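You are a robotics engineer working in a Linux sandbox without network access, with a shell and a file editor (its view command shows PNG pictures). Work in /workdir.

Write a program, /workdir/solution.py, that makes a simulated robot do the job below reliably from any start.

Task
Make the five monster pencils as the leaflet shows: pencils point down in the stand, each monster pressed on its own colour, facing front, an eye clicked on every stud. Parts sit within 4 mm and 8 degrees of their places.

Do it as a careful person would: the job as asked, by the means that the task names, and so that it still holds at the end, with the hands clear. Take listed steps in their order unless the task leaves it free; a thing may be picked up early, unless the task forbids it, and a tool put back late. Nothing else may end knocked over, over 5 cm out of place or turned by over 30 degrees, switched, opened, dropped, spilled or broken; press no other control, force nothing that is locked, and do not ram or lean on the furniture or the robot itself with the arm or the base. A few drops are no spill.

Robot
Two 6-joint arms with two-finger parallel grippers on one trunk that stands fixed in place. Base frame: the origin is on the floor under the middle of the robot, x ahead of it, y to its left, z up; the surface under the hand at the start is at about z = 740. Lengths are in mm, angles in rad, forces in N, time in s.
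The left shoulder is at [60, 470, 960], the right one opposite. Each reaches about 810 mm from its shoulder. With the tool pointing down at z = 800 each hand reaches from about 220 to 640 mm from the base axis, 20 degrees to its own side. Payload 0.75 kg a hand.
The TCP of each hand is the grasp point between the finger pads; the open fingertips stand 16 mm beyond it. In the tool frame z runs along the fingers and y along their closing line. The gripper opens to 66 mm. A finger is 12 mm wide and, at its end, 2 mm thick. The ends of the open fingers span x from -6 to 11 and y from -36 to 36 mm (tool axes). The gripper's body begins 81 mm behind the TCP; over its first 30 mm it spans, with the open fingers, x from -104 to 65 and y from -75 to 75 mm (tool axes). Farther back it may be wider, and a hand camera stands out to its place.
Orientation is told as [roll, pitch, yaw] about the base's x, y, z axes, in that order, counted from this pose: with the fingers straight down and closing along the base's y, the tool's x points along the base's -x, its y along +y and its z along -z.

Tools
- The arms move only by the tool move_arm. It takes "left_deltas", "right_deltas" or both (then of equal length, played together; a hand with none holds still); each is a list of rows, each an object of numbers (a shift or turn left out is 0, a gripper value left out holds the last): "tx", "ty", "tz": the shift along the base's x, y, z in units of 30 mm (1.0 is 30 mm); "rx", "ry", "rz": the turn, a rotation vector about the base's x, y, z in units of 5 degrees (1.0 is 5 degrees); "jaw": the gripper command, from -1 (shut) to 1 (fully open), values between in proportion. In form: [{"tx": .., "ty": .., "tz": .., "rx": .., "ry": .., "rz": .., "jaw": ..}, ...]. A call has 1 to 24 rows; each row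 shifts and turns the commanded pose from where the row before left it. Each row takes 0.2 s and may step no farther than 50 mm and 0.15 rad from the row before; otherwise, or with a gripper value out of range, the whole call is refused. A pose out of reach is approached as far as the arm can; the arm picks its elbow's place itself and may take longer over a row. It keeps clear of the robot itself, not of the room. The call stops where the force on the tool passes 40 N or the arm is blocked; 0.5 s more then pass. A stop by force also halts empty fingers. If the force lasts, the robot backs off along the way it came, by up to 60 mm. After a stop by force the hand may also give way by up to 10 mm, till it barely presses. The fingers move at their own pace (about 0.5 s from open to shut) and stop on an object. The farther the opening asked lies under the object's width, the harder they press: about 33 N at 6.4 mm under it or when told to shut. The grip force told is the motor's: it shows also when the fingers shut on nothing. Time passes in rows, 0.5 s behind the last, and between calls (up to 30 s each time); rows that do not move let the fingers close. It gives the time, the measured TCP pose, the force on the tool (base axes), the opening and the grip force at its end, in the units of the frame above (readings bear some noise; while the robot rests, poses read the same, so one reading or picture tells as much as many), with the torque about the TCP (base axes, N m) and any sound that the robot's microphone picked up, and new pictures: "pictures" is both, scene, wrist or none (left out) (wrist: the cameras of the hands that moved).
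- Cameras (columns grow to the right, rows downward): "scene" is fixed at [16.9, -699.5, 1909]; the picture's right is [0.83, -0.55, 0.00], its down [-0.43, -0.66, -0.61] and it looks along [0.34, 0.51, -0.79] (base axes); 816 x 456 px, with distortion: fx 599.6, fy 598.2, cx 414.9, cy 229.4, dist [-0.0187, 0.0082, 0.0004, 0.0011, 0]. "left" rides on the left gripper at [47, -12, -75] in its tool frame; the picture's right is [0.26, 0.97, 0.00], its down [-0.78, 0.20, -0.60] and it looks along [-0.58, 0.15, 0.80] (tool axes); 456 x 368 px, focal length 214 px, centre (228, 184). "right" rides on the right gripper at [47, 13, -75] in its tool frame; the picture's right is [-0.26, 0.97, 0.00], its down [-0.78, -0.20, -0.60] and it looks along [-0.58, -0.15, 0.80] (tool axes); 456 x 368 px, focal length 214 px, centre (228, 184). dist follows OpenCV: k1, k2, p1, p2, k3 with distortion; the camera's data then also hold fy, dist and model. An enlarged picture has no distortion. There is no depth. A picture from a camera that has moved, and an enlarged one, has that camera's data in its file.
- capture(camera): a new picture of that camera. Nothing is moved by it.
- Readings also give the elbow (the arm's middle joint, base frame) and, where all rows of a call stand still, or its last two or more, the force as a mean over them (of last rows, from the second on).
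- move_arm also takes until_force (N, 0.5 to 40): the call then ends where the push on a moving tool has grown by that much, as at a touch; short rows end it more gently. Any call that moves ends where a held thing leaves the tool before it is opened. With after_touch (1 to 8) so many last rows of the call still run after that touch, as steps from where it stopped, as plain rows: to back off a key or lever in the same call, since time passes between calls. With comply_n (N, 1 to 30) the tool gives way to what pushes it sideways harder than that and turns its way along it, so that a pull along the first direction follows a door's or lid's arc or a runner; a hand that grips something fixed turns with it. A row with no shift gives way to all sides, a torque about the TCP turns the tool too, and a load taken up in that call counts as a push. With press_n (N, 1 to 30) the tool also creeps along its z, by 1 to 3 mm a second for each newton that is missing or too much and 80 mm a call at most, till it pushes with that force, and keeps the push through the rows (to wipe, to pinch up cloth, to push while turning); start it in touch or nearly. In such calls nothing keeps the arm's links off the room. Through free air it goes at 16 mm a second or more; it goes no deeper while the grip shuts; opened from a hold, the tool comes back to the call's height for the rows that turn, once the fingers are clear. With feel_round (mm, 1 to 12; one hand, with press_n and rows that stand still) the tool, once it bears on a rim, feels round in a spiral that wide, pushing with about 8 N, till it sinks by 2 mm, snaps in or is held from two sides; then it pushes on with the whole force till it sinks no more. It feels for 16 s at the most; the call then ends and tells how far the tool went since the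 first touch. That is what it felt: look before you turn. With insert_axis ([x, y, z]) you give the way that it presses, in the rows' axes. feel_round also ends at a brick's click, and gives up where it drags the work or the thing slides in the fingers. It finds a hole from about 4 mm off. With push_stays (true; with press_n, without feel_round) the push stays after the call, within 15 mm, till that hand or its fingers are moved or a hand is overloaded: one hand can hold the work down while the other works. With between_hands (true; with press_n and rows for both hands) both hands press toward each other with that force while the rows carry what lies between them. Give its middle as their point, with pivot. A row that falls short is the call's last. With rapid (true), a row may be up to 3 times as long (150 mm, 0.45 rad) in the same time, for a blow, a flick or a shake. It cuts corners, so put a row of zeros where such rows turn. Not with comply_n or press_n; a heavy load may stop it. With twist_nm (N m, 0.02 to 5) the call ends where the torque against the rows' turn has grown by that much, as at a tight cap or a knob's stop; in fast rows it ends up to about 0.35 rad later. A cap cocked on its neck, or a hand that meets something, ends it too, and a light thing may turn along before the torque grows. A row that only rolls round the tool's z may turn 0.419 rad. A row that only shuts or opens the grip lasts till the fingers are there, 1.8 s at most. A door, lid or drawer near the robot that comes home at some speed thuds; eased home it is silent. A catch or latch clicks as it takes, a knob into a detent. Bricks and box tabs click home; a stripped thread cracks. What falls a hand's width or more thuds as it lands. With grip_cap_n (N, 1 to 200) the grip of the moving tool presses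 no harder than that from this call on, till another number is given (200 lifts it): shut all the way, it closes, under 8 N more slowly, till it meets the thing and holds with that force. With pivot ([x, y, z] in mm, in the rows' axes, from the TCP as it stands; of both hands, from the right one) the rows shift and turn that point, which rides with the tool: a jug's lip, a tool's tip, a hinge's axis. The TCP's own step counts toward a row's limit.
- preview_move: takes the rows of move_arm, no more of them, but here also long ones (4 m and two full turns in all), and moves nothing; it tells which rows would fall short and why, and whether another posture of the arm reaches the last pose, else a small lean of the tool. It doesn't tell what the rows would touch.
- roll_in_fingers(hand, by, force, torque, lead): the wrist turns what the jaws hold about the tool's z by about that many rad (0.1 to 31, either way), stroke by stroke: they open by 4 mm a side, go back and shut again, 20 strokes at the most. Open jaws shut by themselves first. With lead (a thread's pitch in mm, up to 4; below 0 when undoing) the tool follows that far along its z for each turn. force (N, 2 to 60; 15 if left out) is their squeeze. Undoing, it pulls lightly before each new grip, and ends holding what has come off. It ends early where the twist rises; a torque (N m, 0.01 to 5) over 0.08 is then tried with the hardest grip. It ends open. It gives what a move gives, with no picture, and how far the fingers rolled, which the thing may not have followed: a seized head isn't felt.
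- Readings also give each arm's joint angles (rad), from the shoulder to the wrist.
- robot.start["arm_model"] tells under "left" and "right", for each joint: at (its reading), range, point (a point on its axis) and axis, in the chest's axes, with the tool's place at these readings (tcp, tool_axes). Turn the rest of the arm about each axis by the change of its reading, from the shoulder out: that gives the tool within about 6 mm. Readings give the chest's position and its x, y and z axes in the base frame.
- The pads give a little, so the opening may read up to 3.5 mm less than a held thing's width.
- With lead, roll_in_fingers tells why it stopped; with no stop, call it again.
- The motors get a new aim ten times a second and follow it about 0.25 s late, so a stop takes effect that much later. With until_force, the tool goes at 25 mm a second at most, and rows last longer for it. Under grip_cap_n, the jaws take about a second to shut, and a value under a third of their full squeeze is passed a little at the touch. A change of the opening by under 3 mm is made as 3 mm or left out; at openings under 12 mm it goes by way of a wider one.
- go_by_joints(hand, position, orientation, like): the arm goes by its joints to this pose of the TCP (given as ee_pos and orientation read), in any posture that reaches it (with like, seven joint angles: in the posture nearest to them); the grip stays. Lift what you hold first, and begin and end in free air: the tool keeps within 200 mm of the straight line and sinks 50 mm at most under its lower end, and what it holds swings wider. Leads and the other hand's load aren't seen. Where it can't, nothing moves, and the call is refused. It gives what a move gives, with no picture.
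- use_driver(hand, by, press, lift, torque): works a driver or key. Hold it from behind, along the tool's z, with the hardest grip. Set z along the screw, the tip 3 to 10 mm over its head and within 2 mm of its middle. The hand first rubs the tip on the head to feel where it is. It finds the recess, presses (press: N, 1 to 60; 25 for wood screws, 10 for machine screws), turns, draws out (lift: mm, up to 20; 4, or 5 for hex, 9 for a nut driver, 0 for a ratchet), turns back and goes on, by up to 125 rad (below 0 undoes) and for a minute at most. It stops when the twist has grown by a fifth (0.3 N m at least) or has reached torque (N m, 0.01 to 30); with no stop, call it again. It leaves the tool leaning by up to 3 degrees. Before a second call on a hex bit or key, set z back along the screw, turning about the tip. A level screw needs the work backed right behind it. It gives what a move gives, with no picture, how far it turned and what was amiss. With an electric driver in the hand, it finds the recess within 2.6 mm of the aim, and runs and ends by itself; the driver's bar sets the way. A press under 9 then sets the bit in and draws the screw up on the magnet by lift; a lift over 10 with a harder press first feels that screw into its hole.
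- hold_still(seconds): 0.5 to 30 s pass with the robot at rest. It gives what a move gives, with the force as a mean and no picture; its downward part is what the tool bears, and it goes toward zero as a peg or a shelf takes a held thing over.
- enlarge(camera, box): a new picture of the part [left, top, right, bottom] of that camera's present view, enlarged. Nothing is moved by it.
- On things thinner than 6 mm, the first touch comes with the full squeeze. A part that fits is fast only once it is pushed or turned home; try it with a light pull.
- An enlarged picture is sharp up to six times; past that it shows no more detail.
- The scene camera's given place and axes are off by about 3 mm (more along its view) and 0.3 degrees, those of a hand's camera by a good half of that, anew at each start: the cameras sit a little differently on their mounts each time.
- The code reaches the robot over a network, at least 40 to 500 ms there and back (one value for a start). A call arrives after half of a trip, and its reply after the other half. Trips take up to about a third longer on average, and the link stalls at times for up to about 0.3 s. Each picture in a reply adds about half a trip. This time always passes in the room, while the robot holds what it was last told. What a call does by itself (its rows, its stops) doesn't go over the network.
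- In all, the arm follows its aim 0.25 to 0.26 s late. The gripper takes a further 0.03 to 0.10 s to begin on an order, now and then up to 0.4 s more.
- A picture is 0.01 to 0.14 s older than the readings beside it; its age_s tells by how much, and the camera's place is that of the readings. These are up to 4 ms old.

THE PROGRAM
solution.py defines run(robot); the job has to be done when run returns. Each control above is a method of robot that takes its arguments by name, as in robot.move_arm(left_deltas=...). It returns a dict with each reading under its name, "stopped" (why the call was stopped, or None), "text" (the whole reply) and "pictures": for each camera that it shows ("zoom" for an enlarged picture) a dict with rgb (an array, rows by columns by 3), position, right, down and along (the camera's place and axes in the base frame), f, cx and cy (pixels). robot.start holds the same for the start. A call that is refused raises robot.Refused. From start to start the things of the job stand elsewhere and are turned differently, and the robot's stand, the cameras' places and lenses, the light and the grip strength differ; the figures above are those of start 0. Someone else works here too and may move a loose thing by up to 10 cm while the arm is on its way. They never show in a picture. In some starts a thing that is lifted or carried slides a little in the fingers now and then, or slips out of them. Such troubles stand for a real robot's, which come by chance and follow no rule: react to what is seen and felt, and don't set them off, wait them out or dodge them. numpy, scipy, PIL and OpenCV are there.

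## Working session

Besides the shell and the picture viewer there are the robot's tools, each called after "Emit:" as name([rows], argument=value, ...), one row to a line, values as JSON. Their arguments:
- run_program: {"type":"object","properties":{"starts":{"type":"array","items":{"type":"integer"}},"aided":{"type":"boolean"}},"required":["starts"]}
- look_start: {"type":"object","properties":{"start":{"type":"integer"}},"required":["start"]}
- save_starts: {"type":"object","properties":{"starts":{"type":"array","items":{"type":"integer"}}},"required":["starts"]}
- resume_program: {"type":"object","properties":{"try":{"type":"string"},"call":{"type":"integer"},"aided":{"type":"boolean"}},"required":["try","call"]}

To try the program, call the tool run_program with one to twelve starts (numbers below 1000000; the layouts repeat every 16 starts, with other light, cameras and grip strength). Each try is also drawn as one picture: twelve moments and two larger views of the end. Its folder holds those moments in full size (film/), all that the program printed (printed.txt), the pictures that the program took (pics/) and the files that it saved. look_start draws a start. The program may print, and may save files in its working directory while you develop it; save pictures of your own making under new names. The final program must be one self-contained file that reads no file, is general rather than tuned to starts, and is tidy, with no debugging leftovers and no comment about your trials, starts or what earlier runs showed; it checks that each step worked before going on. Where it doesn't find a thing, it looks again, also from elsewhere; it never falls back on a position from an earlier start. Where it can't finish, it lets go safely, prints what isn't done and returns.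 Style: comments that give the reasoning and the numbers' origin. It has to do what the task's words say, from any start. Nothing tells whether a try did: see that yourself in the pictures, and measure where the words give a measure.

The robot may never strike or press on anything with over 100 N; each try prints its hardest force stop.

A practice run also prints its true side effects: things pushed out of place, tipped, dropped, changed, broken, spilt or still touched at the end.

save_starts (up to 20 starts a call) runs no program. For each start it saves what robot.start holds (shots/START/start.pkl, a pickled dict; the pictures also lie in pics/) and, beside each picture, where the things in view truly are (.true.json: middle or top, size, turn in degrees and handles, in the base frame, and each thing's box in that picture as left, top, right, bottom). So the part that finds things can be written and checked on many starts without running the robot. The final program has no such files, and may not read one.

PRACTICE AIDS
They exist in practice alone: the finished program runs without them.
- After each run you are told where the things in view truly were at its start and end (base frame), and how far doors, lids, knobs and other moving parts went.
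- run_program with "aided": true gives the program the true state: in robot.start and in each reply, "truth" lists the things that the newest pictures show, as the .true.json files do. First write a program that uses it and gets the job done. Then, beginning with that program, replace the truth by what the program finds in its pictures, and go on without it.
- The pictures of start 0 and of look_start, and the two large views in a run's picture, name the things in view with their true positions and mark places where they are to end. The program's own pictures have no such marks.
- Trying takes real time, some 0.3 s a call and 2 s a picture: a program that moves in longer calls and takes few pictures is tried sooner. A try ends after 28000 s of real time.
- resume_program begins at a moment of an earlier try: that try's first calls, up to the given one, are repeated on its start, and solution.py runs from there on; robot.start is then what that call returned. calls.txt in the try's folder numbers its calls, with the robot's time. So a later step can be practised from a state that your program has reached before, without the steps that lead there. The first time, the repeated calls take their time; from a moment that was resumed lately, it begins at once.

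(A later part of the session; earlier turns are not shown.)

```bash
cd /workdir; ls src dev runs | head -120; wc src/*.py; cat src/a_geo.py src/b_arm.py
```

```text
dev:
ba.py
base0.py
comp.py
ed.py
fake.py
fakeall.sh
fit.py
hand.py
kin0.py
lib1.py
lib2.py
meas.py
off.py
sfm.py
show.py
sv.py
t1.py
t2.py
t3.py
t4.py
t5.py
t6.py
t7.py
t8.py
t9.py
u.py
vis1.py

runs:
002_start4
003_start4
004_start0
005_start0
005_start6
006_start0
007_start0
008_start0
009_start0
010_start0
011_start0
012_start0
013_start1
014_start0
015_start0
016_start0
017_start0
018_start0
019_start0
020_start0
020_start4
020_start6
020_start8
021_start1
021_start13
021_start14
021_start4
021_start6
021_start8
022_start20
022_start23
022_start27
022_start30
022_start31
022_start34
022_start44
022_start8
023_start0
023_start4
023_start6
023_start7
024_start0
025_start0
026_start11
026_start14
026_start15
026_start2
026_start5
026_start9
027_start7
028_start7
029_start7
030_start48
030_start52
030_start55
030_start59
031_start64
031_start68
031_start71
031_start75
032_start80
032_start85
032_start91
033_start100
033_start103
033_start107
033_start96
034_start96

src:
a_geo.py
b_arm.py
c_cal.py
d_see.py
e_find.py
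f_close.py
g_world.py
h_plan.py
i_survey.py
j_look.py
k_job.py
l_run.py
s_dev.py
t_1.py
t_2.py
t_3.py
t_4.py
t_5.py
t_6.py
t_cal.py
   103    467   3286 src/a_geo.py
   500   3379  25527 src/b_arm.py
   107    755   5954 src/c_cal.py
   165   1020   8293 src/d_see.py
   102    801   5795 src/e_find.py
   117    879   6594 src/f_close.py
    76    433   3290 src/g_world.py
   137   1128   7642 src/h_plan.py
   128    861   6542 src/i_survey.py
   181   1252   9645 src/j_look.py
   344   2204  17386 src/k_job.py
    84    419   3576 src/l_run.py
    33    326   2448 src/s_dev.py
    10     47    467 src/t_1.py
    33    316   2197 src/t_2.py
    17    141   1198 src/t_3.py
     9     73    573 src/t_4.py
    46    352   2937 src/t_5.py
    18    150   1497 src/t_6.py
    17    163   1074 src/t_cal.py
    13    153   1067 src/t_close.py
  2240  15319 116988 total
"""Make the five monster pencils: pencils into the stand, monsters onto them, eyes onto the studs.

Lengths are in mm, angles in rad unless a name or comment says degrees, all in the base frame.
"""
import itertools
from typing import NamedTuple

import cv2
import numpy as np
from scipy.sparse import coo_matrix
from scipy.sparse.csgraph import connected_components
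from scipy.spatial.transform import Rotation
import pickle, time, os  #dev
np.set_printoptions(suppress=True, precision=1, linewidth=200)  #dev
OUT = open(os.environ.get('LOGF', 'o.txt'), 'w', buffering=1)  #dev
def log(*a): print(*[round(float(x), 2) if isinstance(x, (float, np.floating)) else x for x in a], file=OUT)  #dev

# ---------------------------------------------------------------- geometry

UP = np.array([0., 0., 1.])
DOWNWARD = np.diag([-1., 1., -1.])      # the tool's axes where its orientation reads [0, 0, 0]
norm = np.linalg.norm


class Trouble(Exception):
    """A step could not be done as planned; the message says what was seen."""


class Missing(Trouble):
    """A thing is not where it was last seen."""


def ramp(x, zero, one):
    return np.clip((x - zero) / (one - zero), 0, 1)


def unit(v):
    return v / norm(v, axis=-1, keepdims=True)


def turn(axis, angle):
    """Rotation about base axis 0, 1 or 2; an array of angles gives an array of matrices."""
    i, j = (axis + 1) % 3, (axis + 2) % 3
    R = np.zeros(np.shape(angle) + (3, 3))
    R[..., axis, axis] = 1
    R[..., i, i] = R[..., j, j] = np.cos(angle)
    R[..., j, i] = np.sin(angle)
    R[..., i, j] = -np.sin(angle)
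    return R


def rotation(vector):
    return Rotation.from_rotvec(vector).as_matrix()


def turn_between(R0, R1):
    """Rotation vector, in base axes, that takes R0 to R1."""
    return Rotation.from_matrix(R1 @ np.swapaxes(R0, -1, -2)).as_rotvec()


def tool(azimuth, tilt, roll=0):
    """Tool axes, from degrees: the fingers lean `tilt` from straight down toward `azimuth`.

    With roll 0 they close level and the hand's camera is on the underside.
    """
    a, t, r = (np.radians(x) for x in (azimuth, tilt, roll))
    return turn(2, a) @ turn(1, -t) @ DOWNWARD @ turn(2, r)


def heading(v):
    return np.arctan2(v[..., 1], v[..., 0])


def wrap(angle):
    return (angle + np.pi) % (2 * np.pi) - np.pi


def combinations(*values):
    """Every combination of the given values, as one flat array for each argument."""
    return [g.ravel() for g in np.meshgrid(*values, indexing='ij')]


def solid(centre, half=(0, 0, 0), radius=0., axes=np.eye(3)):
    """A box of the given half sizes, grown by `radius`: so also a ball or a rod."""
    return np.r_[centre, half, radius, axes.ravel()]


def rod(a, b, radius):
    z = unit(b - a)
    x = unit(np.cross(z, [0.36, 0.48, 0.8]))
    return solid((a + b) / 2, (0, 0, norm(b - a) / 2), radius, np.stack([x, np.cross(z, x), z], 1))


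def distance(points, solids):
    """How far each point is from the nearest of the solids; below zero inside one."""
    best = np.full(points.shape[:-1], np.inf)
    for s in solids:
        beyond = np.abs((points - s[:3]) @ s[7:].reshape(3, 3)) - s[3:6]
        d = np.sqrt((np.maximum(beyond, 0) ** 2).sum(-1)) + np.minimum(beyond.max(-1), 0) - s[6]
        best = np.minimum(best, d)
    return best


# ---------------------------------------------------------------- the arms

# Link lengths and joint ranges are those of robot.start["arm_model"], less its idle third joint.
# The wrist's pitch is kept above 0.25: at zero two axes line up and rows stall.
UPPER_ARM = np.array([59.55, 0., 300.])
FOREARM, HAND = 300., 199.7
LOWEST = np.array([-3.0, -1.75, 0.3, -2.98, 0.25, -2.98])
HIGHEST = np.array([3.0, 1.17, 2.95, 2.98, 2.1, 2.98])
# Measured on the joints: how far an aim has to reverse before the joint follows (friction),
# how far a joint hangs under its aim, and how far it gives for each N mm of load.
PLAY = np.array([5, 34, 12, 7, 7, 7]) * 1e-3
SAG = np.array([0, 16, 5, 0, 2, 0]) * 1e-3
GIVE = np.array([4, 5, 1.5, 17, 3.5, 40]) * 1e-6
OPEN = 66.
PARKED = np.array([0.25, -0.5, 2.1, 0., 1.3, 0.2])      # drawn back, high over its own side


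def hand_balls(side, gap):
    """Balls (x, y, z, radius in tool axes) that fill the hand at an opening.

    A finger is a wedge, 12 wide and 2.5 thick at its end and 58 by 20 at its root. Behind the
    fingers come their rail, the motor, the camera on one side and its counterweight on the other.
    """
    balls = []
    for z, across, finger in itertools.product((14.8, 11, 6, 0, -9, -21, -36, -54), (-1, 0, 1), (-1, 1)):
        back = 17 - z
        radius = 1.25 + 0.128 * back
        balls.append((2.5 - 0.035 * back + across * (5.7 + 0.33 * back - radius),
                      finger * (gap / 2 + 1.25 + 0.238 * back), z, radius))
    balls += [(x, y, -84, 13) for x in (-6, 18) for y in np.linspace(-63, 63, 8)]
    balls += [(-3, 0, z, 40) for z in (-125, -160, -200)]
    balls += [(53, 15 * side, -81, 17), (38, 12 * side, -95, 16), (-82, 0, -105, 30), (-50, 0, -120, 22)]
    return np.array(balls, float)


def way_out(R):
    """The way off a part: in the plane between the pads, half way between upward and backward."""
    return unit(UP - R[2, 1] * R[:, 1] - R[:, 2])


class Grip(NamedTuple):
    """A part's origin and axes in the tool's axes; or arrays of them, for many grips."""
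    at: np.ndarray
    axes: np.ndarray

    def pose(self, place, axes):
        """The tool's pose when the part has this one."""
        R = axes @ np.swapaxes(self.axes, -1, -2)
        return place - (R @ self.at[..., None])[..., 0], R

    def only(self, index):
        return Grip(self.at[index], self.axes[index])


class Arm:
    """One arm: its kinematics, what it must keep clear of, and its moves.

    `q` are the true joint angles (the readings plus the calibrated offsets). The tool
    move_arm takes shifts of a commanded pose; `aim` is that pose, kept as joint readings.
    """

    def __init__(self, rig, name):
        self.rig, self.name = rig, name
        self.side = 1 if name == 'right' else -1
        self.shoulder = np.array([60., -470. * self.side, 960.])
        self.offset = np.zeros(6)
        self.slack = np.zeros(6)        # which end of its play each joint lies at
        self.held = self.origin = None      # the part in the hand and where it lay
        self.grip = self.imprint = None     # how it sits there and how it looked when gripped
        self.balance = np.ones(3)       # the camera's white balance
        self.reading = None
        start = rig.robot.start
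        self.read(start)
        self.aim = self.reading.copy()
        p, R = self.pose()
        camera = (start.get('pictures') or {}).get(name) or rig.robot.capture(camera=name)['pictures'][name]  #dev
        #final camera = start['pictures'][name]
        axes = Rotation.from_matrix(np.stack([camera[k] for k in ('right', 'down', 'along')], 1)).as_matrix()
        self.mount = self.told_mount = R.T @ (camera['position'] - p), R.T @ axes
        self.lens = camera['f'], np.array([camera['cx'], camera['cy']]), np.array(camera['rgb'].shape[1::-1])

    # -- kinematics

    def chain(self, q):
        """Elbow, wrist, TCP and tool axes for one set of joint angles or an array of them."""
        waist = turn(2, self.side * q[..., 0])
        elbow = self.shoulder + waist @ turn(1, q[..., 1]) @ UPPER_ARM
        forearm = waist @ turn(1, q[..., 1] + q[..., 2])
        wrist = elbow + FOREARM * forearm[..., 2]
        R = forearm @ turn(2, self.side * q[..., 3]) @ turn(1, q[..., 4]) @ turn(2, self.side * q[..., 5])
        return elbow, wrist, wrist + HAND * R[..., 2], R

    def joints(self, p, R):
        """Joint angles for tool poses, elbow up and wrist pitched forward; NaN out of reach."""
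        w = p - HAND * R[..., 2] - self.shoulder
        upper, crank = norm(UPPER_ARM), np.arctan2(UPPER_ARM[0], UPPER_ARM[2])
        bend = np.arccos(np.clip(((w * w).sum(-1) - upper ** 2 - FOREARM ** 2) / (2 * upper * FOREARM), -1, 1))
        lean = (np.arctan2(norm(w[..., :2], axis=-1), w[..., 2])
                - np.arctan2(FOREARM * np.sin(bend), upper + FOREARM * np.cos(bend)))
        M = np.swapaxes(turn(2, heading(w)) @ turn(1, lean + bend), -1, -2) @ R
        q = np.stack([self.side * heading(w), lean - crank, bend + crank,
                      self.side * np.arctan2(M[..., 1, 2], M[..., 0, 2]), np.arccos(np.clip(M[..., 2, 2], -1, 1)),
                      self.side * np.arctan2(M[..., 2, 1], -M[..., 2, 0])], -1)
        return np.where(((q > LOWEST) & (q < HIGHEST)).all(-1, keepdims=True), q, np.nan)

    def jacobian(self, q, point=np.zeros(3)):
        """Shift of a point of the tool (three rows) and its turn (three more) for each joint."""
        _, _, p, R = self.chain(np.r_[[q], q + 1e-5 * np.eye(6)])
        p = p + R @ point
        return np.c_[p[1:] - p[0], turn_between(R[0], R[1:])].T / 1e-5

    @staticmethod
    def strain(q):
        """Zero well within the joints' ranges, one at an end of one, infinite out of reach."""
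        margin = np.minimum(q - LOWEST, HIGHEST - q)
        return np.nan_to_num((np.maximum(1 - margin / 0.35, 0) ** 2).sum(-1), nan=np.inf)

    @property
    def q(self):
        return self.reading + self.offset

    def pose(self):
        return self.chain(self.q)[2:]

    def where(self, point):
        p, R = self.pose()
        return p + R @ point

    def local(self, point):
        p, R = self.pose()
        return R.T @ (point - p)

    def read(self, reply):
        """Take over a reply. The joint readings are coarse (1.5 mrad), so the told pose refines them."""
        q = np.delete(reply[self.name + '_joint angles'], 2)
        _, _, p, R = self.chain(q)
        told = Rotation.from_euler('xyz', reply[self.name + '_orientation']).as_matrix() @ DOWNWARD
        weight = 1 / np.repeat([0.12, 1e-3, 6e-4], [3, 3, 6])
        miss = np.r_[reply[self.name + '_ee_pos'] - p, turn_between(R, told), np.zeros(6)]
        q = q + np.linalg.lstsq(np.r_[self.jacobian(q), np.eye(6)] * weight[:, None], miss * weight, rcond=None)[0]
        if self.reading is not None:    # a joint that creeps toward its aim uses up its slack
            self.slack = np.clip(self.slack - (q - self.reading), -PLAY / 2, PLAY / 2)
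        self.reading = q
        self.gap = reply[self.name + '_finger_gap']
        self.force = np.array(reply.get(self.name + '_mean force', reply[self.name + '_force']))
        if self.held:
            self.held.move(self.where(self.grip.at), self.pose()[1] @ self.grip.axes)

    def hold(self, part):
        """Note that the part, where it now is, rides with the tool."""
        self.held, self.grip = part, Grip(self.local(part.place), self.pose()[1].T @ part.axes)
        part.known = False

    def lose(self):
        """Note that the hand is empty; gives what it held."""
        part, self.held, self.grip = self.held, None, None
        return part

    # -- keeping clear

    def solids(self, q=None):
        """This arm as an obstacle for the other one."""
        elbow, wrist, p, R = self.chain(self.q if q is None else q)
        half = self.gap / 2
        return ([rod(self.shoulder, elbow, 55), rod(elbow, wrist, 48), rod(wrist, p - 125 * R[:, 2], 42),
                 solid(p + R @ [6, 0, -84], (24, 75, 12), 0, R),
                 solid(p + R @ [0, 0, -50], (24, half + 22, 22), 3, R),
                 solid(p + R @ [2, 0, -18], (15, half + 12, 12), 2, R),
                 solid(p + R @ [2, 0, 5], (9, half + 5, 11), 1, R)]
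                + [solid(p + R @ b[:3], radius=b[3]) for b in hand_balls(self.side, 0)[-4:]])

    def balls(self):
        """Balls that fill the hand as it now is, and then its load."""
        balls = hand_balls(self.side, self.gap)
        if self.held:
            load = self.held.balls()
            balls = np.r_[balls, np.c_[self.grip.at + load[:, :3] @ self.grip.axes.T, load[:, 3]]]
        return balls

    def clearance(self, q, solids, gap=None):
        """Least distance of hand, forearm and load from the solids; -inf for a pose out of reach.

        With a gap, it is that of the hand alone at this opening.
        """
        q = np.atleast_2d(q)
        clear = np.full(len(q), -np.inf)
        reached = ~np.isnan(q[:, 0])
        elbow, wrist, p, R = self.chain(q[reached])
        balls = self.balls() if gap is None else hand_balls(self.side, gap)
        forearm = elbow[:, None] + np.linspace(0, 0.85, 6)[:, None] * (wrist - elbow)[:, None]
        points = np.concatenate([p[:, None] + balls[:, :3] @ np.swapaxes(R, 1, 2), forearm], 1)
        clear[reached] = (distance(points, solids) - np.r_[balls[:, 3], np.full(6, 45)]).min(1, initial=np.inf)
        return clear

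    def obstacles(self, without=()):
        return self.rig.world.solids((self.held, *without)) + self.rig.other(self).solids()

    def between(self, q0, q1, step):
        """Joint angles from q0 (left out) to q1, so close that no part of the hand moves over `step`."""
        lever = np.array([650, 650, 480, 220, 220, 130])
< truncated lines 447-460 >
...m_ends).min(1), 12 + 10 * strict)
            return (self.clearance(way, solids) > wanted).all()

        if clear(*ends, 1):
            return [goal]
        rng = np.random.default_rng(self.rig.calls)
        trees = [[[ends[0]]], [[ends[1]]]]
        for attempt in range(900):
            k, strict, wild = attempt % 2, ramp(attempt, 700, 60), rng.random()
            branch = trees[k][rng.integers(len(trees[k]))] if attempt % 6 > 1 and attempt > 30 else trees[k][0]
            _, _, p, R = self.chain(branch[-1])
            via = self.joints(p + rng.uniform([-120, -60, 0], [30, 60, 140]) * [wild, wild, 1],
                              rotation(rng.normal(0, 0.15 * wild, 3)) @ R)
            if np.isnan(via[0]) or attempt % 5 == 4:
                via = branch[-1] + rng.uniform(0.1, 0.7, 6) * (PARKED - branch[-1])
            if not clear(branch[-1], via, strict):
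                continue
            trees[k].append(branch + [via])
            for far in trees[1 - k][:1] + trees[1 - k][1:][-3:]:
                if clear(via, far[-1], strict):
                    corners = trees[k][-1] + far[::-1]
                    if attempt > 60: log('  route attempts', attempt)  #dev
                    return (corners[::-1] if k else corners)[1:]
        raise Trouble('no clear way for the %s arm' % self.name)

    # -- moving

    def send(self, aims, hold=0, jaw=None, **options):
        """Play joint aims as rows, then `hold` still rows. Gives the last reply."""
        _, _, p, R = self.chain(np.array([self.aim, *aims]))
        rows = []
        if len(aims):
            steps = np.c_[np.diff(p, axis=0) / 30, np.degrees(turn_between(R[:-1], R[1:])) / 5]
            rows = [dict(zip(('tx', 'ty', 'tz', 'rx', 'ry', 'rz'), step)) for step in steps.tolist()]
        rows += [{'tx': 0.} for _ in range(hold)]
        if jaw is not None:
            rows[0]['jaw'] = float(np.clip(2 * jaw / OPEN - 1, -1, 1))
        for first in range(0, len(rows), 24):
            reply = self.rig.call('move_arm', **{self.name + '_deltas': rows[first:first + 24]}, **options)
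            if reply['stopped']:        # the robot then takes the measured pose as the commanded one
                self.aim, self.slack = self.reading.copy(), np.zeros(6)
                raise Trouble('the %s arm was stopped: %s' % (self.name, reply['stopped']))
        if len(aims):
            self.aim = aims[-1].copy()
        return reply

    def follow(self, way, step, anew=False, **options):
        """Go through true joint angles. Each aim leads its joint by half the play, so none lags.

        A short move keeps the sag that the arm has now; a long one (`anew`) starts from the usual.
        """
        hang = -SAG if anew else self.aim - self.reading - self.slack
        slack, last, aims = self.slack, self.q, [self.aim]
        for q, size in zip(way, np.broadcast_to(step, len(way))):
            slack, last = np.clip(slack + 6 * (q - last), -PLAY / 2, PLAY / 2), q
            aims += list(self.between(aims[-1], q - self.offset + hang + slack, min(size, 28)))
        reply = self.send(aims[1:], **options)
        self.slack = slack
        return reply

    def travel(self, goal, without=(), **options):
        """Go to joint angles by a clear way, slowly where things are near."""
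        if np.isnan(goal).any():
            raise Trouble('the %s arm cannot reach its goal' % self.name)
        solids = self.obstacles(without)
        corners = [self.q] + self.route(goal, solids)
        way = np.concatenate([self.between(a, b, 24) for a, b in zip(corners, corners[1:])])
        room = self.clearance(way, solids)
        log('  travel', self.name, self.chain(goal)[2], len(corners) - 2, 'room', room.min())  #dev
        return self.follow(way, np.clip(0.6 * room, 8, 28), anew=True, **options)

    def straight(self, p, R):
        """Joint angles along a straight line of the tool, about every 5 mm."""
        p0, R0 = self.pose()
        swing = turn_between(R0, R)
        share = np.linspace(0, 1, int(max(norm(p - p0) / 5, norm(swing) / 0.03)) + 2)[1:, None]
        return self.joints(p0 + share * (p - p0), rotation(share * swing) @ R0)

    def slide(self, p, R=None, step=10, **options):
        """Move the tool straight to a pose, `step` mm a row."""
        way = self.straight(p, self.pose()[1] if R is None else R)
        if np.isnan(way).any() or np.abs(np.diff(np.r_[[self.q], way], axis=0)).max() > 0.4:
            raise Trouble('the %s arm cannot go straight there' % self.name)
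        stride = max(1, int(step / 8))
        return self.follow(way[::-stride][::-1], 1.6 * step, **options)

    def retreat(self, shift):
        """Move the tool straight by so much, or as far as it reaches."""
        p, R = self.pose()
        way = self.straight(p + shift, R)
        way = way[np.logical_and.accumulate(np.abs(np.diff(np.r_[[self.q], way], axis=0)).max(1) < 0.2)]
        self.follow(way, 13, hold=1)

    def nudge(self, point, target, R, within, sink=0.):
        """One correction of a point of the tool toward a target, by the readings.

        A joint that has to reverse first crosses its play, which is uncertain; so this uses the
        set of joints that promises the least miss, in units of `within`, that doubt counted in.
        With `sink`, the shoulder lowers the aim by so much while the others keep the line.
        """
        J, within = self.jacobian(self.q, point), np.array(within)
        miss = np.r_[target - self.where(point), turn_between(self.pose()[1], R)]
        used, drive = np.array(list(itertools.product((0., 1.), repeat=6))), np.zeros(6)
        if sink:
            drive[1] = sink / -J[2, 1]
            used, miss, within[2] = used[used[:, 1] == 0], miss - J @ drive, np.inf
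            drive[1] += 0.8 * (np.sign(sink) * PLAY[1] / 2 - self.slack[1])
        J, miss = J / within[:, None], miss / within
        Js = J * used[:, None]
        moves = np.linalg.solve(np.swapaxes(Js, 1, 2) @ Js + 100 * np.eye(6), (miss @ Js)[..., None])[..., 0]
        cross = (np.sign(moves) * PLAY / 2 - self.slack) * used
        doubt = norm(J, axis=0) * (0.12 * np.abs(cross) + 0.15 * np.abs(moves))
        best = np.argmin(((moves @ J.T - miss) ** 2 + doubt ** 2).sum(1))
        change, before, slack = drive + moves[best] + 0.7 * cross[best], self.reading, self.slack
        reply = self.send(self.between(self.aim, self.aim + change, 20), hold=1)
        went = self.reading - before
        self.slack = np.where((np.abs(went) > 2e-3) & (went * change > 0), np.sign(change) * PLAY / 2,
                              np.clip(slack + change - went, -PLAY / 2, PLAY / 2))
        return reply

    def settle(self, point, target, R, within, tries):
        """Correct till the miss (three shifts, three turns) is within bounds, or the tries are used up."""
        for attempt in range(tries + 1):
            miss = np.r_[target - self.where(point), turn_between(self.pose()[1], R)]
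            if (np.abs(miss) < within).all() or attempt == tries:
                log('   settle', self.name, attempt, miss[:3], np.degrees(miss[3:]))  #dev
                return
            self.nudge(point, target, R, within)

    def drift(self, point):
        """How the tool turns for each mm that a point of it sinks while the wrist's joints rest."""
        J = self.jacobian(self.q, point)
        return J[3:, :3] @ np.linalg.solve(J[:3, :3], -UP)

    def give(self, point):
        """How far the shoulder gives for each newton that pushes a point of the tool upward."""
        return GIVE[1] * -self.jacobian(self.q, point)[2, 1]

    def lag(self, point):
        """The shoulder's lag behind its aim, as a push downward at a point of the tool; friction is in it."""
        return (self.aim - self.reading)[1] / self.give(point)

    def relax(self, point, friction):
        """Aim at where the arm is, so that it pushes no more and stays when it lets go.

        `friction` is the lag at which the arm sank through free air.
        """
        self.slack, hang = np.array([0, PLAY[1] / 6, 0, 0, 0, 0]), -SAG
        hang[1] = friction * self.give(point) - PLAY[1] / 3
        self.send(self.between(self.aim, self.reading + hang, 20), hold=1)

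    def draw(self, point, way, far):
        """Raise a point of the tool by `far` along a line, keeping to it by the readings.

        A part that has clicked is never pulled: it would bring its pencil along.
        """
        start, R = self.where(point), self.pose()[1]
        for _ in range(int(far / 6) + 4):
            risen = self.where(point)[2] - start[2]
            if risen > far or self.held and self.rig.clicked():
                break
            self.nudge(point, start + way * (risen + 5) / way[2], R, (0.6, 0.6, 1, 0.012, 0.012, 0.03), -6)
            log('    draw', self.where(point) - start - way * (self.where(point)[2] - start[2]) / way[2], self.where(point)[2] - start[2], np.degrees(turn_between(R, self.pose()[1])), self.force)  #dev

    def fingers(self, gap, **options):
        return self.send([], hold=4, jaw=gap, **options)

    def park(self):
        if norm(self.q - PARKED) > 0.2:
            self.travel(PARKED)

    # -- its camera

    def view(self, picture, reading=None):
        _, _, p, R = self.chain(self.q if reading is None else reading + self.offset)
        view = View(picture, p + R @ self.mount[0], R @ self.mount[1], self.balance)
        balls = hand_balls(self.side, self.gap)[:48]
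        for finger in balls[0::2], balls[1::2]:
            skin = finger[:, None, :3] + (finger[:, None, 3:] + 1) * np.r_[np.eye(3), -np.eye(3)]
            outline = np.clip(view.project(p + skin.reshape(-1, 3) @ R.T), -9999, 9999)
            cv2.fillConvexPoly(view.open, cv2.convexHull(outline.astype(np.int32)), 0)
        return view

    def picture(self):
        """The whole picture, taken at rest."""
        return self.send([], hold=1, pictures='wrist')['pictures'][self.name]

    def pixel(self, point):
        """Where the camera shows a point of the tool, and how many pixels a mm is there (more off its axis)."""
        seen = (point - self.mount[0]) @ self.mount[1]
        (f, middle, _), deep = self.lens, np.maximum(seen[..., 2], 1)
        return f * seen[..., :2] / deep[..., None] + middle, f * norm(seen, axis=-1) / deep ** 2

    def outlook(self, points):
        """How many mm round points of the tool the camera shows, past the fingers and the load."""
        at, large = self.pixel(points)
        balls = self.balls() if self.held else hand_balls(self.side, OPEN)
        balls = balls[balls[:, 2] > -60]
        sight, to_ball = points - self.mount[0], balls[:, :3] - self.mount[0]
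        apart = np.arccos(unit(sight) @ unit(to_ball).T) - balls[:, 3] / norm(to_ball, axis=1)
        return np.minimum(np.minimum(at, self.lens[2] - at).min(1) / large, apart.min(1) * norm(sight, axis=1))

    def enlarged(self, point, half):
        """An enlarged picture of all within `half` mm of a point of the tool."""
        (at, large), size = self.pixel(point), self.lens[2]
        if (at < 0).any() or (at > size).any():
            raise Trouble('the %s camera does not face the thing' % self.name)
        scale = np.clip(2 * half * large / size[1], 1 / 6, 1)      # six times enlarged is as sharp as it gets
        corner = np.clip(at - size * scale / 2, 0, size * (1 - scale))
        box = np.r_[corner, corner + size * scale].round().astype(int).tolist()
        return self.rig.call('enlarge', camera=self.name, box=box)['pictures']['zoom']

    def zoom(self, point, half):
        picture = self.enlarged(self.local(point), half)
        view, (_, _, p, R) = self.view(picture), self.chain(self.reading)
        view.place += picture['position'] - p - R @ self.told_mount[0]      # the arm creeps on after a move
        self.rig.kept(view)  #dev
        return view


class View:
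    """A picture with the calibrated place and axes (right, down, along) of its camera.

    `open` marks what the hand's own fingers leave free.
    """

    def __init__(self, picture, place, axes, balance):
        self.rgb = np.minimum(picture['rgb'] * balance, 255).astype(np.uint8)
        self.place, self.axes, self.open = place, axes, np.ones(self.rgb.shape[:2], np.uint8)
        self.f, self.middle = picture['f'], np.array([picture['cx'], picture['cy']])

    def project(self, points):
        seen = (points - self.place) @ self.axes
        return self.f * seen[..., :2] / np.maximum(seen[..., 2:], 1e-3) + self.middle

    def rays(self, pixels):
        flat = (np.asarray(pixels) - self.middle) / self.f
        return unit(np.concatenate([flat, np.ones_like(flat[..., :1])], -1) @ self.axes.T)

    def sample(self, points, image=None):
        """The picture (or one made from it) at a 2D array of points; zero outside it."""
        at = np.clip(self.project(points) - 0.5, -9, 9999).astype(np.float32)
        return cv2.remap(self.rgb if image is None else image, at[..., 0], at[..., 1], cv2.INTER_LINEAR)


class Rig:
    """The robot's two arms and the world that they work in."""

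    def __init__(self, robot, world):
        self.robot, self.world, self.calls, self.heard = robot, world, 0, ''
        self.failures = 0       # attempts in a row that went wrong
        self.truth, self.nviews, self.tag = robot.start.get('truth'), 0, ''  #dev
        self.arms = Arm(self, 'left'), Arm(self, 'right')

    def other(self, arm):
        return self.arms[arm is self.arms[0]]

    def clicked(self):
        """Whether a snap was heard since a part was last gripped."""
        return 'snap' in self.heard

    def whim(self, shape):
        """Random costs that grow with each failure, so that the next attempt goes another way."""
        return min(self.failures, 4) * np.random.default_rng(self.calls).random(shape)

    def call(self, name, **arguments):
        try:
            reply = getattr(self.robot, name)(**arguments)
        except self.robot.Refused as refusal:
            raise Trouble('the robot refused: %s' % refusal) from refusal
        self.calls += 1
        self.heard += ''.join(line for line in reply['text'].splitlines() if line.startswith('heard'))
        self.time = reply.get('time', getattr(self, 'time', 0))  #dev
        self.truth = reply.get('truth', self.truth)  #dev
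        for line in reply['text'].split('\n'):  #dev
            if not line.startswith(('time', 'left', 'right', 'chest', 'taken', 'stops so')) and 'times; it' not in line: log('    >>', self.calls, line)  #dev
        if 'left_joint angles' in reply:
            for arm in self.arms:
                arm.read(reply)
        return reply

    def kept(self, view):  #dev
        self.nviews += 1; view.n = self.nviews; view.truth = self.truth; view.tag = self.tag; view.hands = [(a.pose(), a.gap) for a in self.arms]  #dev
        with open('views.pkl', 'ab') as f: pickle.dump({**view.__dict__, 'call': self.calls}, f)  #dev
        return view  #dev
```

```bash
cd /workdir; cat src/g_world.py src/h_plan.py
```

```text
# ---------------------------------------------------------------- the things on the table

# Each kind as a rounded box in its own axes: half sizes and radius. A pencil's z runs from its
# point to its end.
BODIES = {'pencil': ((0, 0, 83.5), 4.), 'monster': ((4, 10, 9), 13.), 'eye': ((0, 0, 0), 9.5)}


class Part:
    """A pencil, monster or eye, with its origin and axes as last known."""

    def __init__(self, kind, colour, place=np.zeros(3), axes=np.eye(3)):
        self.kind, self.colour, self.place, self.axes = kind, colour, place, axes
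        self.known = False      # it has had a close look since it was last moved
        self.placed, self.doubt = False, 0.
        self.checked = False    # it has been seen in its place
        self.eyes, self.finished = {}, False    # of a monster: its eyes by their studs, and seen so

    def __str__(self):
        return '%s %s' % (self.colour, self.kind)

    def move(self, place, axes):
        """Note a new pose; the eyes on a monster go along."""
        self.place, self.axes = place, axes
        for stud, eye in self.eyes.items():
            eye.move(self.stud(stud) + EYE_HEIGHT * axes[:, 2], axes)

    def stud(self, index):
        return self.place + self.axes @ studs_of(self.colour)[index]

    def bare_studs(self):
        return [k for k in range(len(studs_of(self.colour))) if k not in self.eyes]

    def solid(self):
        return solid(self.place, *BODIES[self.kind], self.axes)

    def balls(self):
        """Balls that fill it, in its own axes."""
        half, radius = BODIES[self.kind]
        centres = np.transpose(combinations(*(np.linspace(-h, h, int(np.ceil(h / radius)) + 1) for h in half)))
        return np.c_[centres, np.full(len(centres), radius)]


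def lying(way):
    """Axes of a lying pencil; its x, which is ahead once it stands, points down."""
    return np.stack([-UP, np.cross(way, -UP), way], 1)


class World:
    """What is known of the table. Until it is surveyed, all up to 80 over it counts as solid."""

    def __init__(self):
        self.surveyed, self.level, self.holes = False, MAT, None
        self.pencils, self.monsters = ({c: Part(kind, c) for c in COLOURS} for kind in ('pencil', 'monster'))
        self.eyes, self.fixtures, self.pegs = [], [], {}
        self.blanks = []        # where an eye seemed to be and none was

    def parts(self):
        return [*self.pencils.values(), *self.monsters.values(), *self.eyes]

    def hole(self, colour):
        return self.holes[list(COLOURS).index(colour)]

    def front(self):
        """The stand's axes: x from its front to its back."""
        return turn(2, heading(self.holes[0] - self.holes[-1]) - np.pi / 2)

    def solids(self, without=()):
        """The mat, the robot's own plate (up to x 215 and z 833), the stand, and then all else."""
        mat = solid([600, 0, self.level - 500], (600, 1500, 500))
        plate = solid([-285, 0, 333], (500, 1500, 500), 4)
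        if self.holes is None:
            return [mat, plate, solid([600, 0, MAT], (400, 1500, 80))]
        stand = solid(self.holes.mean(0) - STAND_HEIGHT / 2 * UP, (*STAND_HALF, STAND_HEIGHT / 2), 0, self.front())
        return [mat, plate, stand] + self.fixtures + [part.solid() for part in self.parts() if part not in without]


# ---------------------------------------------------------------- choosing poses

LIFT = 50.      # a monster's peg is 28 deep in it


def near(solids, point, within):
    return [s for s in solids if distance(point, [s]) < within]


def vantage(arm, points, rises, wish, hidden_by, keep_off):
    """Joint angles for a look at the first of the points that shows them all, and their cost.

    The line of sight rises by one of `rises` (degrees); `wish` puts a cost on its direction. It
    lies in the plane between the open fingers, 10 to 50 degrees off the tool's axis, which may
    be spun round it. It has to pass `hidden_by`, and the arm has to keep off `keep_off`.
    """
    side, rise, far, off, spin = combinations(np.arange(36), rises, (135, 170, 220, 290, 380),
                                              (10, 30, 50), np.arange(-120, 121, 30.))
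    frame = turn(2, np.radians(10 * side)) @ turn(1, -np.radians(rise))
    sight, R = frame[:, :, 0], frame @ turn(0, np.radians(spin)) @ tool(0, 90 - off)
    camera = points[0] - far[:, None] * sight
    p = camera - R @ arm.mount[0]
    q = arm.joints(p, R)
    cost = (arm.strain(q) + 0.12 * np.nan_to_num(np.abs(q - arm.q).sum(1)) + (far - 135) / 90
            + 0.1 * (np.abs(spin) / 90 + np.abs(off - 30) / 20) + wish(sight) + arm.rig.whim(12)[side // 3])
    order = np.flatnonzero(np.isfinite(cost))
    for point in points:
        cost[order] += 4 * ramp(arm.outlook(((point - p[order])[:, None] @ R[order])[:, 0]), 25, 0) ** 2
    order = order[np.argsort(cost[order])]
    line = points[0] + np.linspace(0.06, 1, 30)[:, None, None] * (camera[order] - points[0])
    order = order[distance(line, near(hidden_by, points[0], 380)).min(0) > 5]
    for first in range(0, len(order), 80):
        some = order[first:first + 80]
        some = some[arm.clearance(q[some], keep_off, OPEN) > 16]
        if len(some):
            return q[some[0]], cost[some[0]]
    return None, np.inf


def grips_for(kind):
    """The ways to hold a kind of part, a cost for each, and the opening to come at it with.

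    The pads' middle is at x 2.5, and the fingers end at z 16.
    """
    if kind == 'pencil':        # 10 behind its middle, which is between the rack's rails
        tilt, depth = combinations((70, 80, 90, 60), (8, 13, 15))
        R, cost = tool(0, tilt), np.abs(tilt - 70) / 40 + (depth - 8) / 5
        at = np.c_[np.full(len(R), 2.5), 0 * depth, depth] - 10 * R[:, 2]
        return Grip(at, np.swapaxes(R, 1, 2)), cost, 26.
    if kind == 'monster':       # across its width or its depth, as square as may be
        face, askew, tilt = combinations((0, 90, -90, 180), np.arange(-24, 25, 6.), (28, 34, 40, 46, 52, 60))
        R, cost = tool(face + askew, tilt), (askew / 24) ** 2 + 0.2 * (face % 180 > 0) + ((tilt - 38) / 20) ** 2
        return Grip(np.tile([2.5, 0, 6], (len(R), 1)), np.swapaxes(R, 1, 2)), cost, 60.
    # An eye: a pad had better miss the pupil, 3 in radius. Past a roll of 105 the camera can't see
    # under the eye. The fingers reach as far past its middle as keeps their lowest corner 2.8 over its foot.
    azimuth, tilt, roll = combinations(np.arange(-180, 180, 10.), np.arange(12, 53, 8.), np.arange(-105, 106, 15.))
    R = tool(azimuth, tilt, roll)
    past = (EYE_HEIGHT - 2.8 - np.abs(R[:, 2, :2]) @ [6, 16.5]) / -R[:, 2, 2]
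    cost = 0.3 * (roll / 90) ** 2 + 1.2 * ramp(np.abs(R[:, :, 1] @ PUPIL), 6, 9.2) ** 2 + 0.3 * ramp(past, 5, 3)
    at, fit = np.c_[np.full(len(R), 2.5), 0 * past, 16 - np.minimum(past, 5.5)], past > 3.2
    return Grip(at[fit], np.swapaxes(R[fit], 1, 2)), cost[fit], 28.


def effort(arm, grips, place, axes, solids, gap, rise=LIFT):
    """For each grip, the cost of holding a part at a pose and `rise` over it; infinite if it can't be.

    A nearly straight elbow and a turned forearm both make fine moves and pushes go astray.
    Fingertips may come close to the mat; from other things the hand should keep 8.
    """
    p, R = grips.pose(place, axes)
    q, above = arm.joints(p, R), arm.joints(p + rise * UP, R)
    elbow = np.minimum(q[..., 2], above[..., 2])
    awkward = 2.5 * ramp(elbow, 1.2, 0.75) ** 2 + 0.3 * (np.abs(q[..., 3]) + np.abs(q - above).sum(-1))
    cost = np.where(elbow > 0.75, arm.strain(q) + arm.strain(above) + awkward, np.inf)
    reached = np.isfinite(cost)
    room, over_mat = (arm.clearance(q[reached], some, gap) for some in (near(solids[1:], place, 250), solids[:1]))
    tight = 4 * ramp(room, 8, 0) ** 3 + ramp(over_mat, 3, -1) ** 2
    cost[reached] += np.where((room > 0.5) & (over_mat > -0.5), tight, np.inf)
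    return cost


def efforts(rig, kind, place, axes, solids, rise=LIFT):
    """The effort for each arm and each grip of a kind of part."""
    grips, _, gap = grips_for(kind)
    return np.array([effort(arm, grips, place, axes, solids, gap, rise) for arm in rig.arms])


def taking(rig, part):
    """The cost of taking a part where it is, for each arm and grip."""
    return grips_for(part.kind)[1] + efforts(rig, part.kind, part.place, part.axes, rig.world.solids([part]))


def cheapest(rig, part, costs):
    """The arm and the grip with the least cost."""
    if not np.isfinite(costs.min()):
        raise Trouble('no hand can bring the %s to its place' % part)
    side, index = np.unravel_index(np.argmin(costs + 0.5 * rig.whim(costs.shape)), costs.shape)
    grip = grips_for(part.kind)[0].only(index)
    log('  grip', part, rig.arms[side].name, 'az', np.degrees(heading(grip.axes[2])), 'tilt', np.degrees(np.arccos(-grip.axes[2, 2])), 'slant', np.degrees(grip.axes[1, 2]), 'xz', grip.axes[0, 2], 'cost', costs.min())  #dev
    return rig.arms[side], grip


def stops(world, part):
    """Poses of a part at rest on the mat (upright, but a pencil lying) with room for a hand round it.

    The mat reaches 195 in front of the stand's middle.
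    """
    x, y = combinations((-95, -120, -145, -165), np.arange(-160, 161, 40))
    spots = world.holes[2] + np.c_[x, y, 0 * x] @ world.front().T
    spots[:, 2] = world.level + {'pencil': 3.5, 'monster': -SOCKET, 'eye': EYE_HEIGHT}[part.kind]
    others, balls = world.solids([part])[1:], part.balls()
    room = distance(spots + 10 * UP, others)
    poses = [(spot, lying(axes[:, 0]) if part.kind == 'pencil' else axes)
             for spot in spots[room > min(45, room.max() - 8)] for axes in turn(2, np.radians(np.arange(-180, 180, 30)))]
    return [(place, axes) for place, axes in poses
            if (distance(place + balls[:, :3] @ axes.T, near(others, place, 110)) > balls[:, 3] + 12).all()]


def choose(rig, part, placing):
    """The arm and grip to take a part with; and a pose on the mat, if it has to change grips there.

    `placing` is the cost of doing the job with each arm and grip. A change costs 1, and is
    looked for only where the best single grip is a bad one.
    """
    world, (grips, liking, gap), first = rig.world, grips_for(part.kind), taking(rig, part)
    plans = [(np.min(first + placing), first + placing, None)]
    if plans[0][0] > 4:
        useful, bare = np.isfinite(np.minimum(first, placing)).any(0), world.solids()[:3]
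        for stop in stops(world, part):
            there = np.full(first.shape, np.inf)
            there[:, useful] = [effort(arm, grips.only(useful), *stop, bare, gap) for arm in rig.arms]
            plans.append((np.min(first + there) + np.min(liking + there + placing) + 1, first + there, stop))
    cost, costs, stop = min(plans, key=lambda plan: plan[0])
    log('  choose', cost, plans[0][0], stop and (stop[0], np.degrees(heading(stop[1][:, 0])).round()))  #dev
    return *cheapest(rig, part, costs), stop
```

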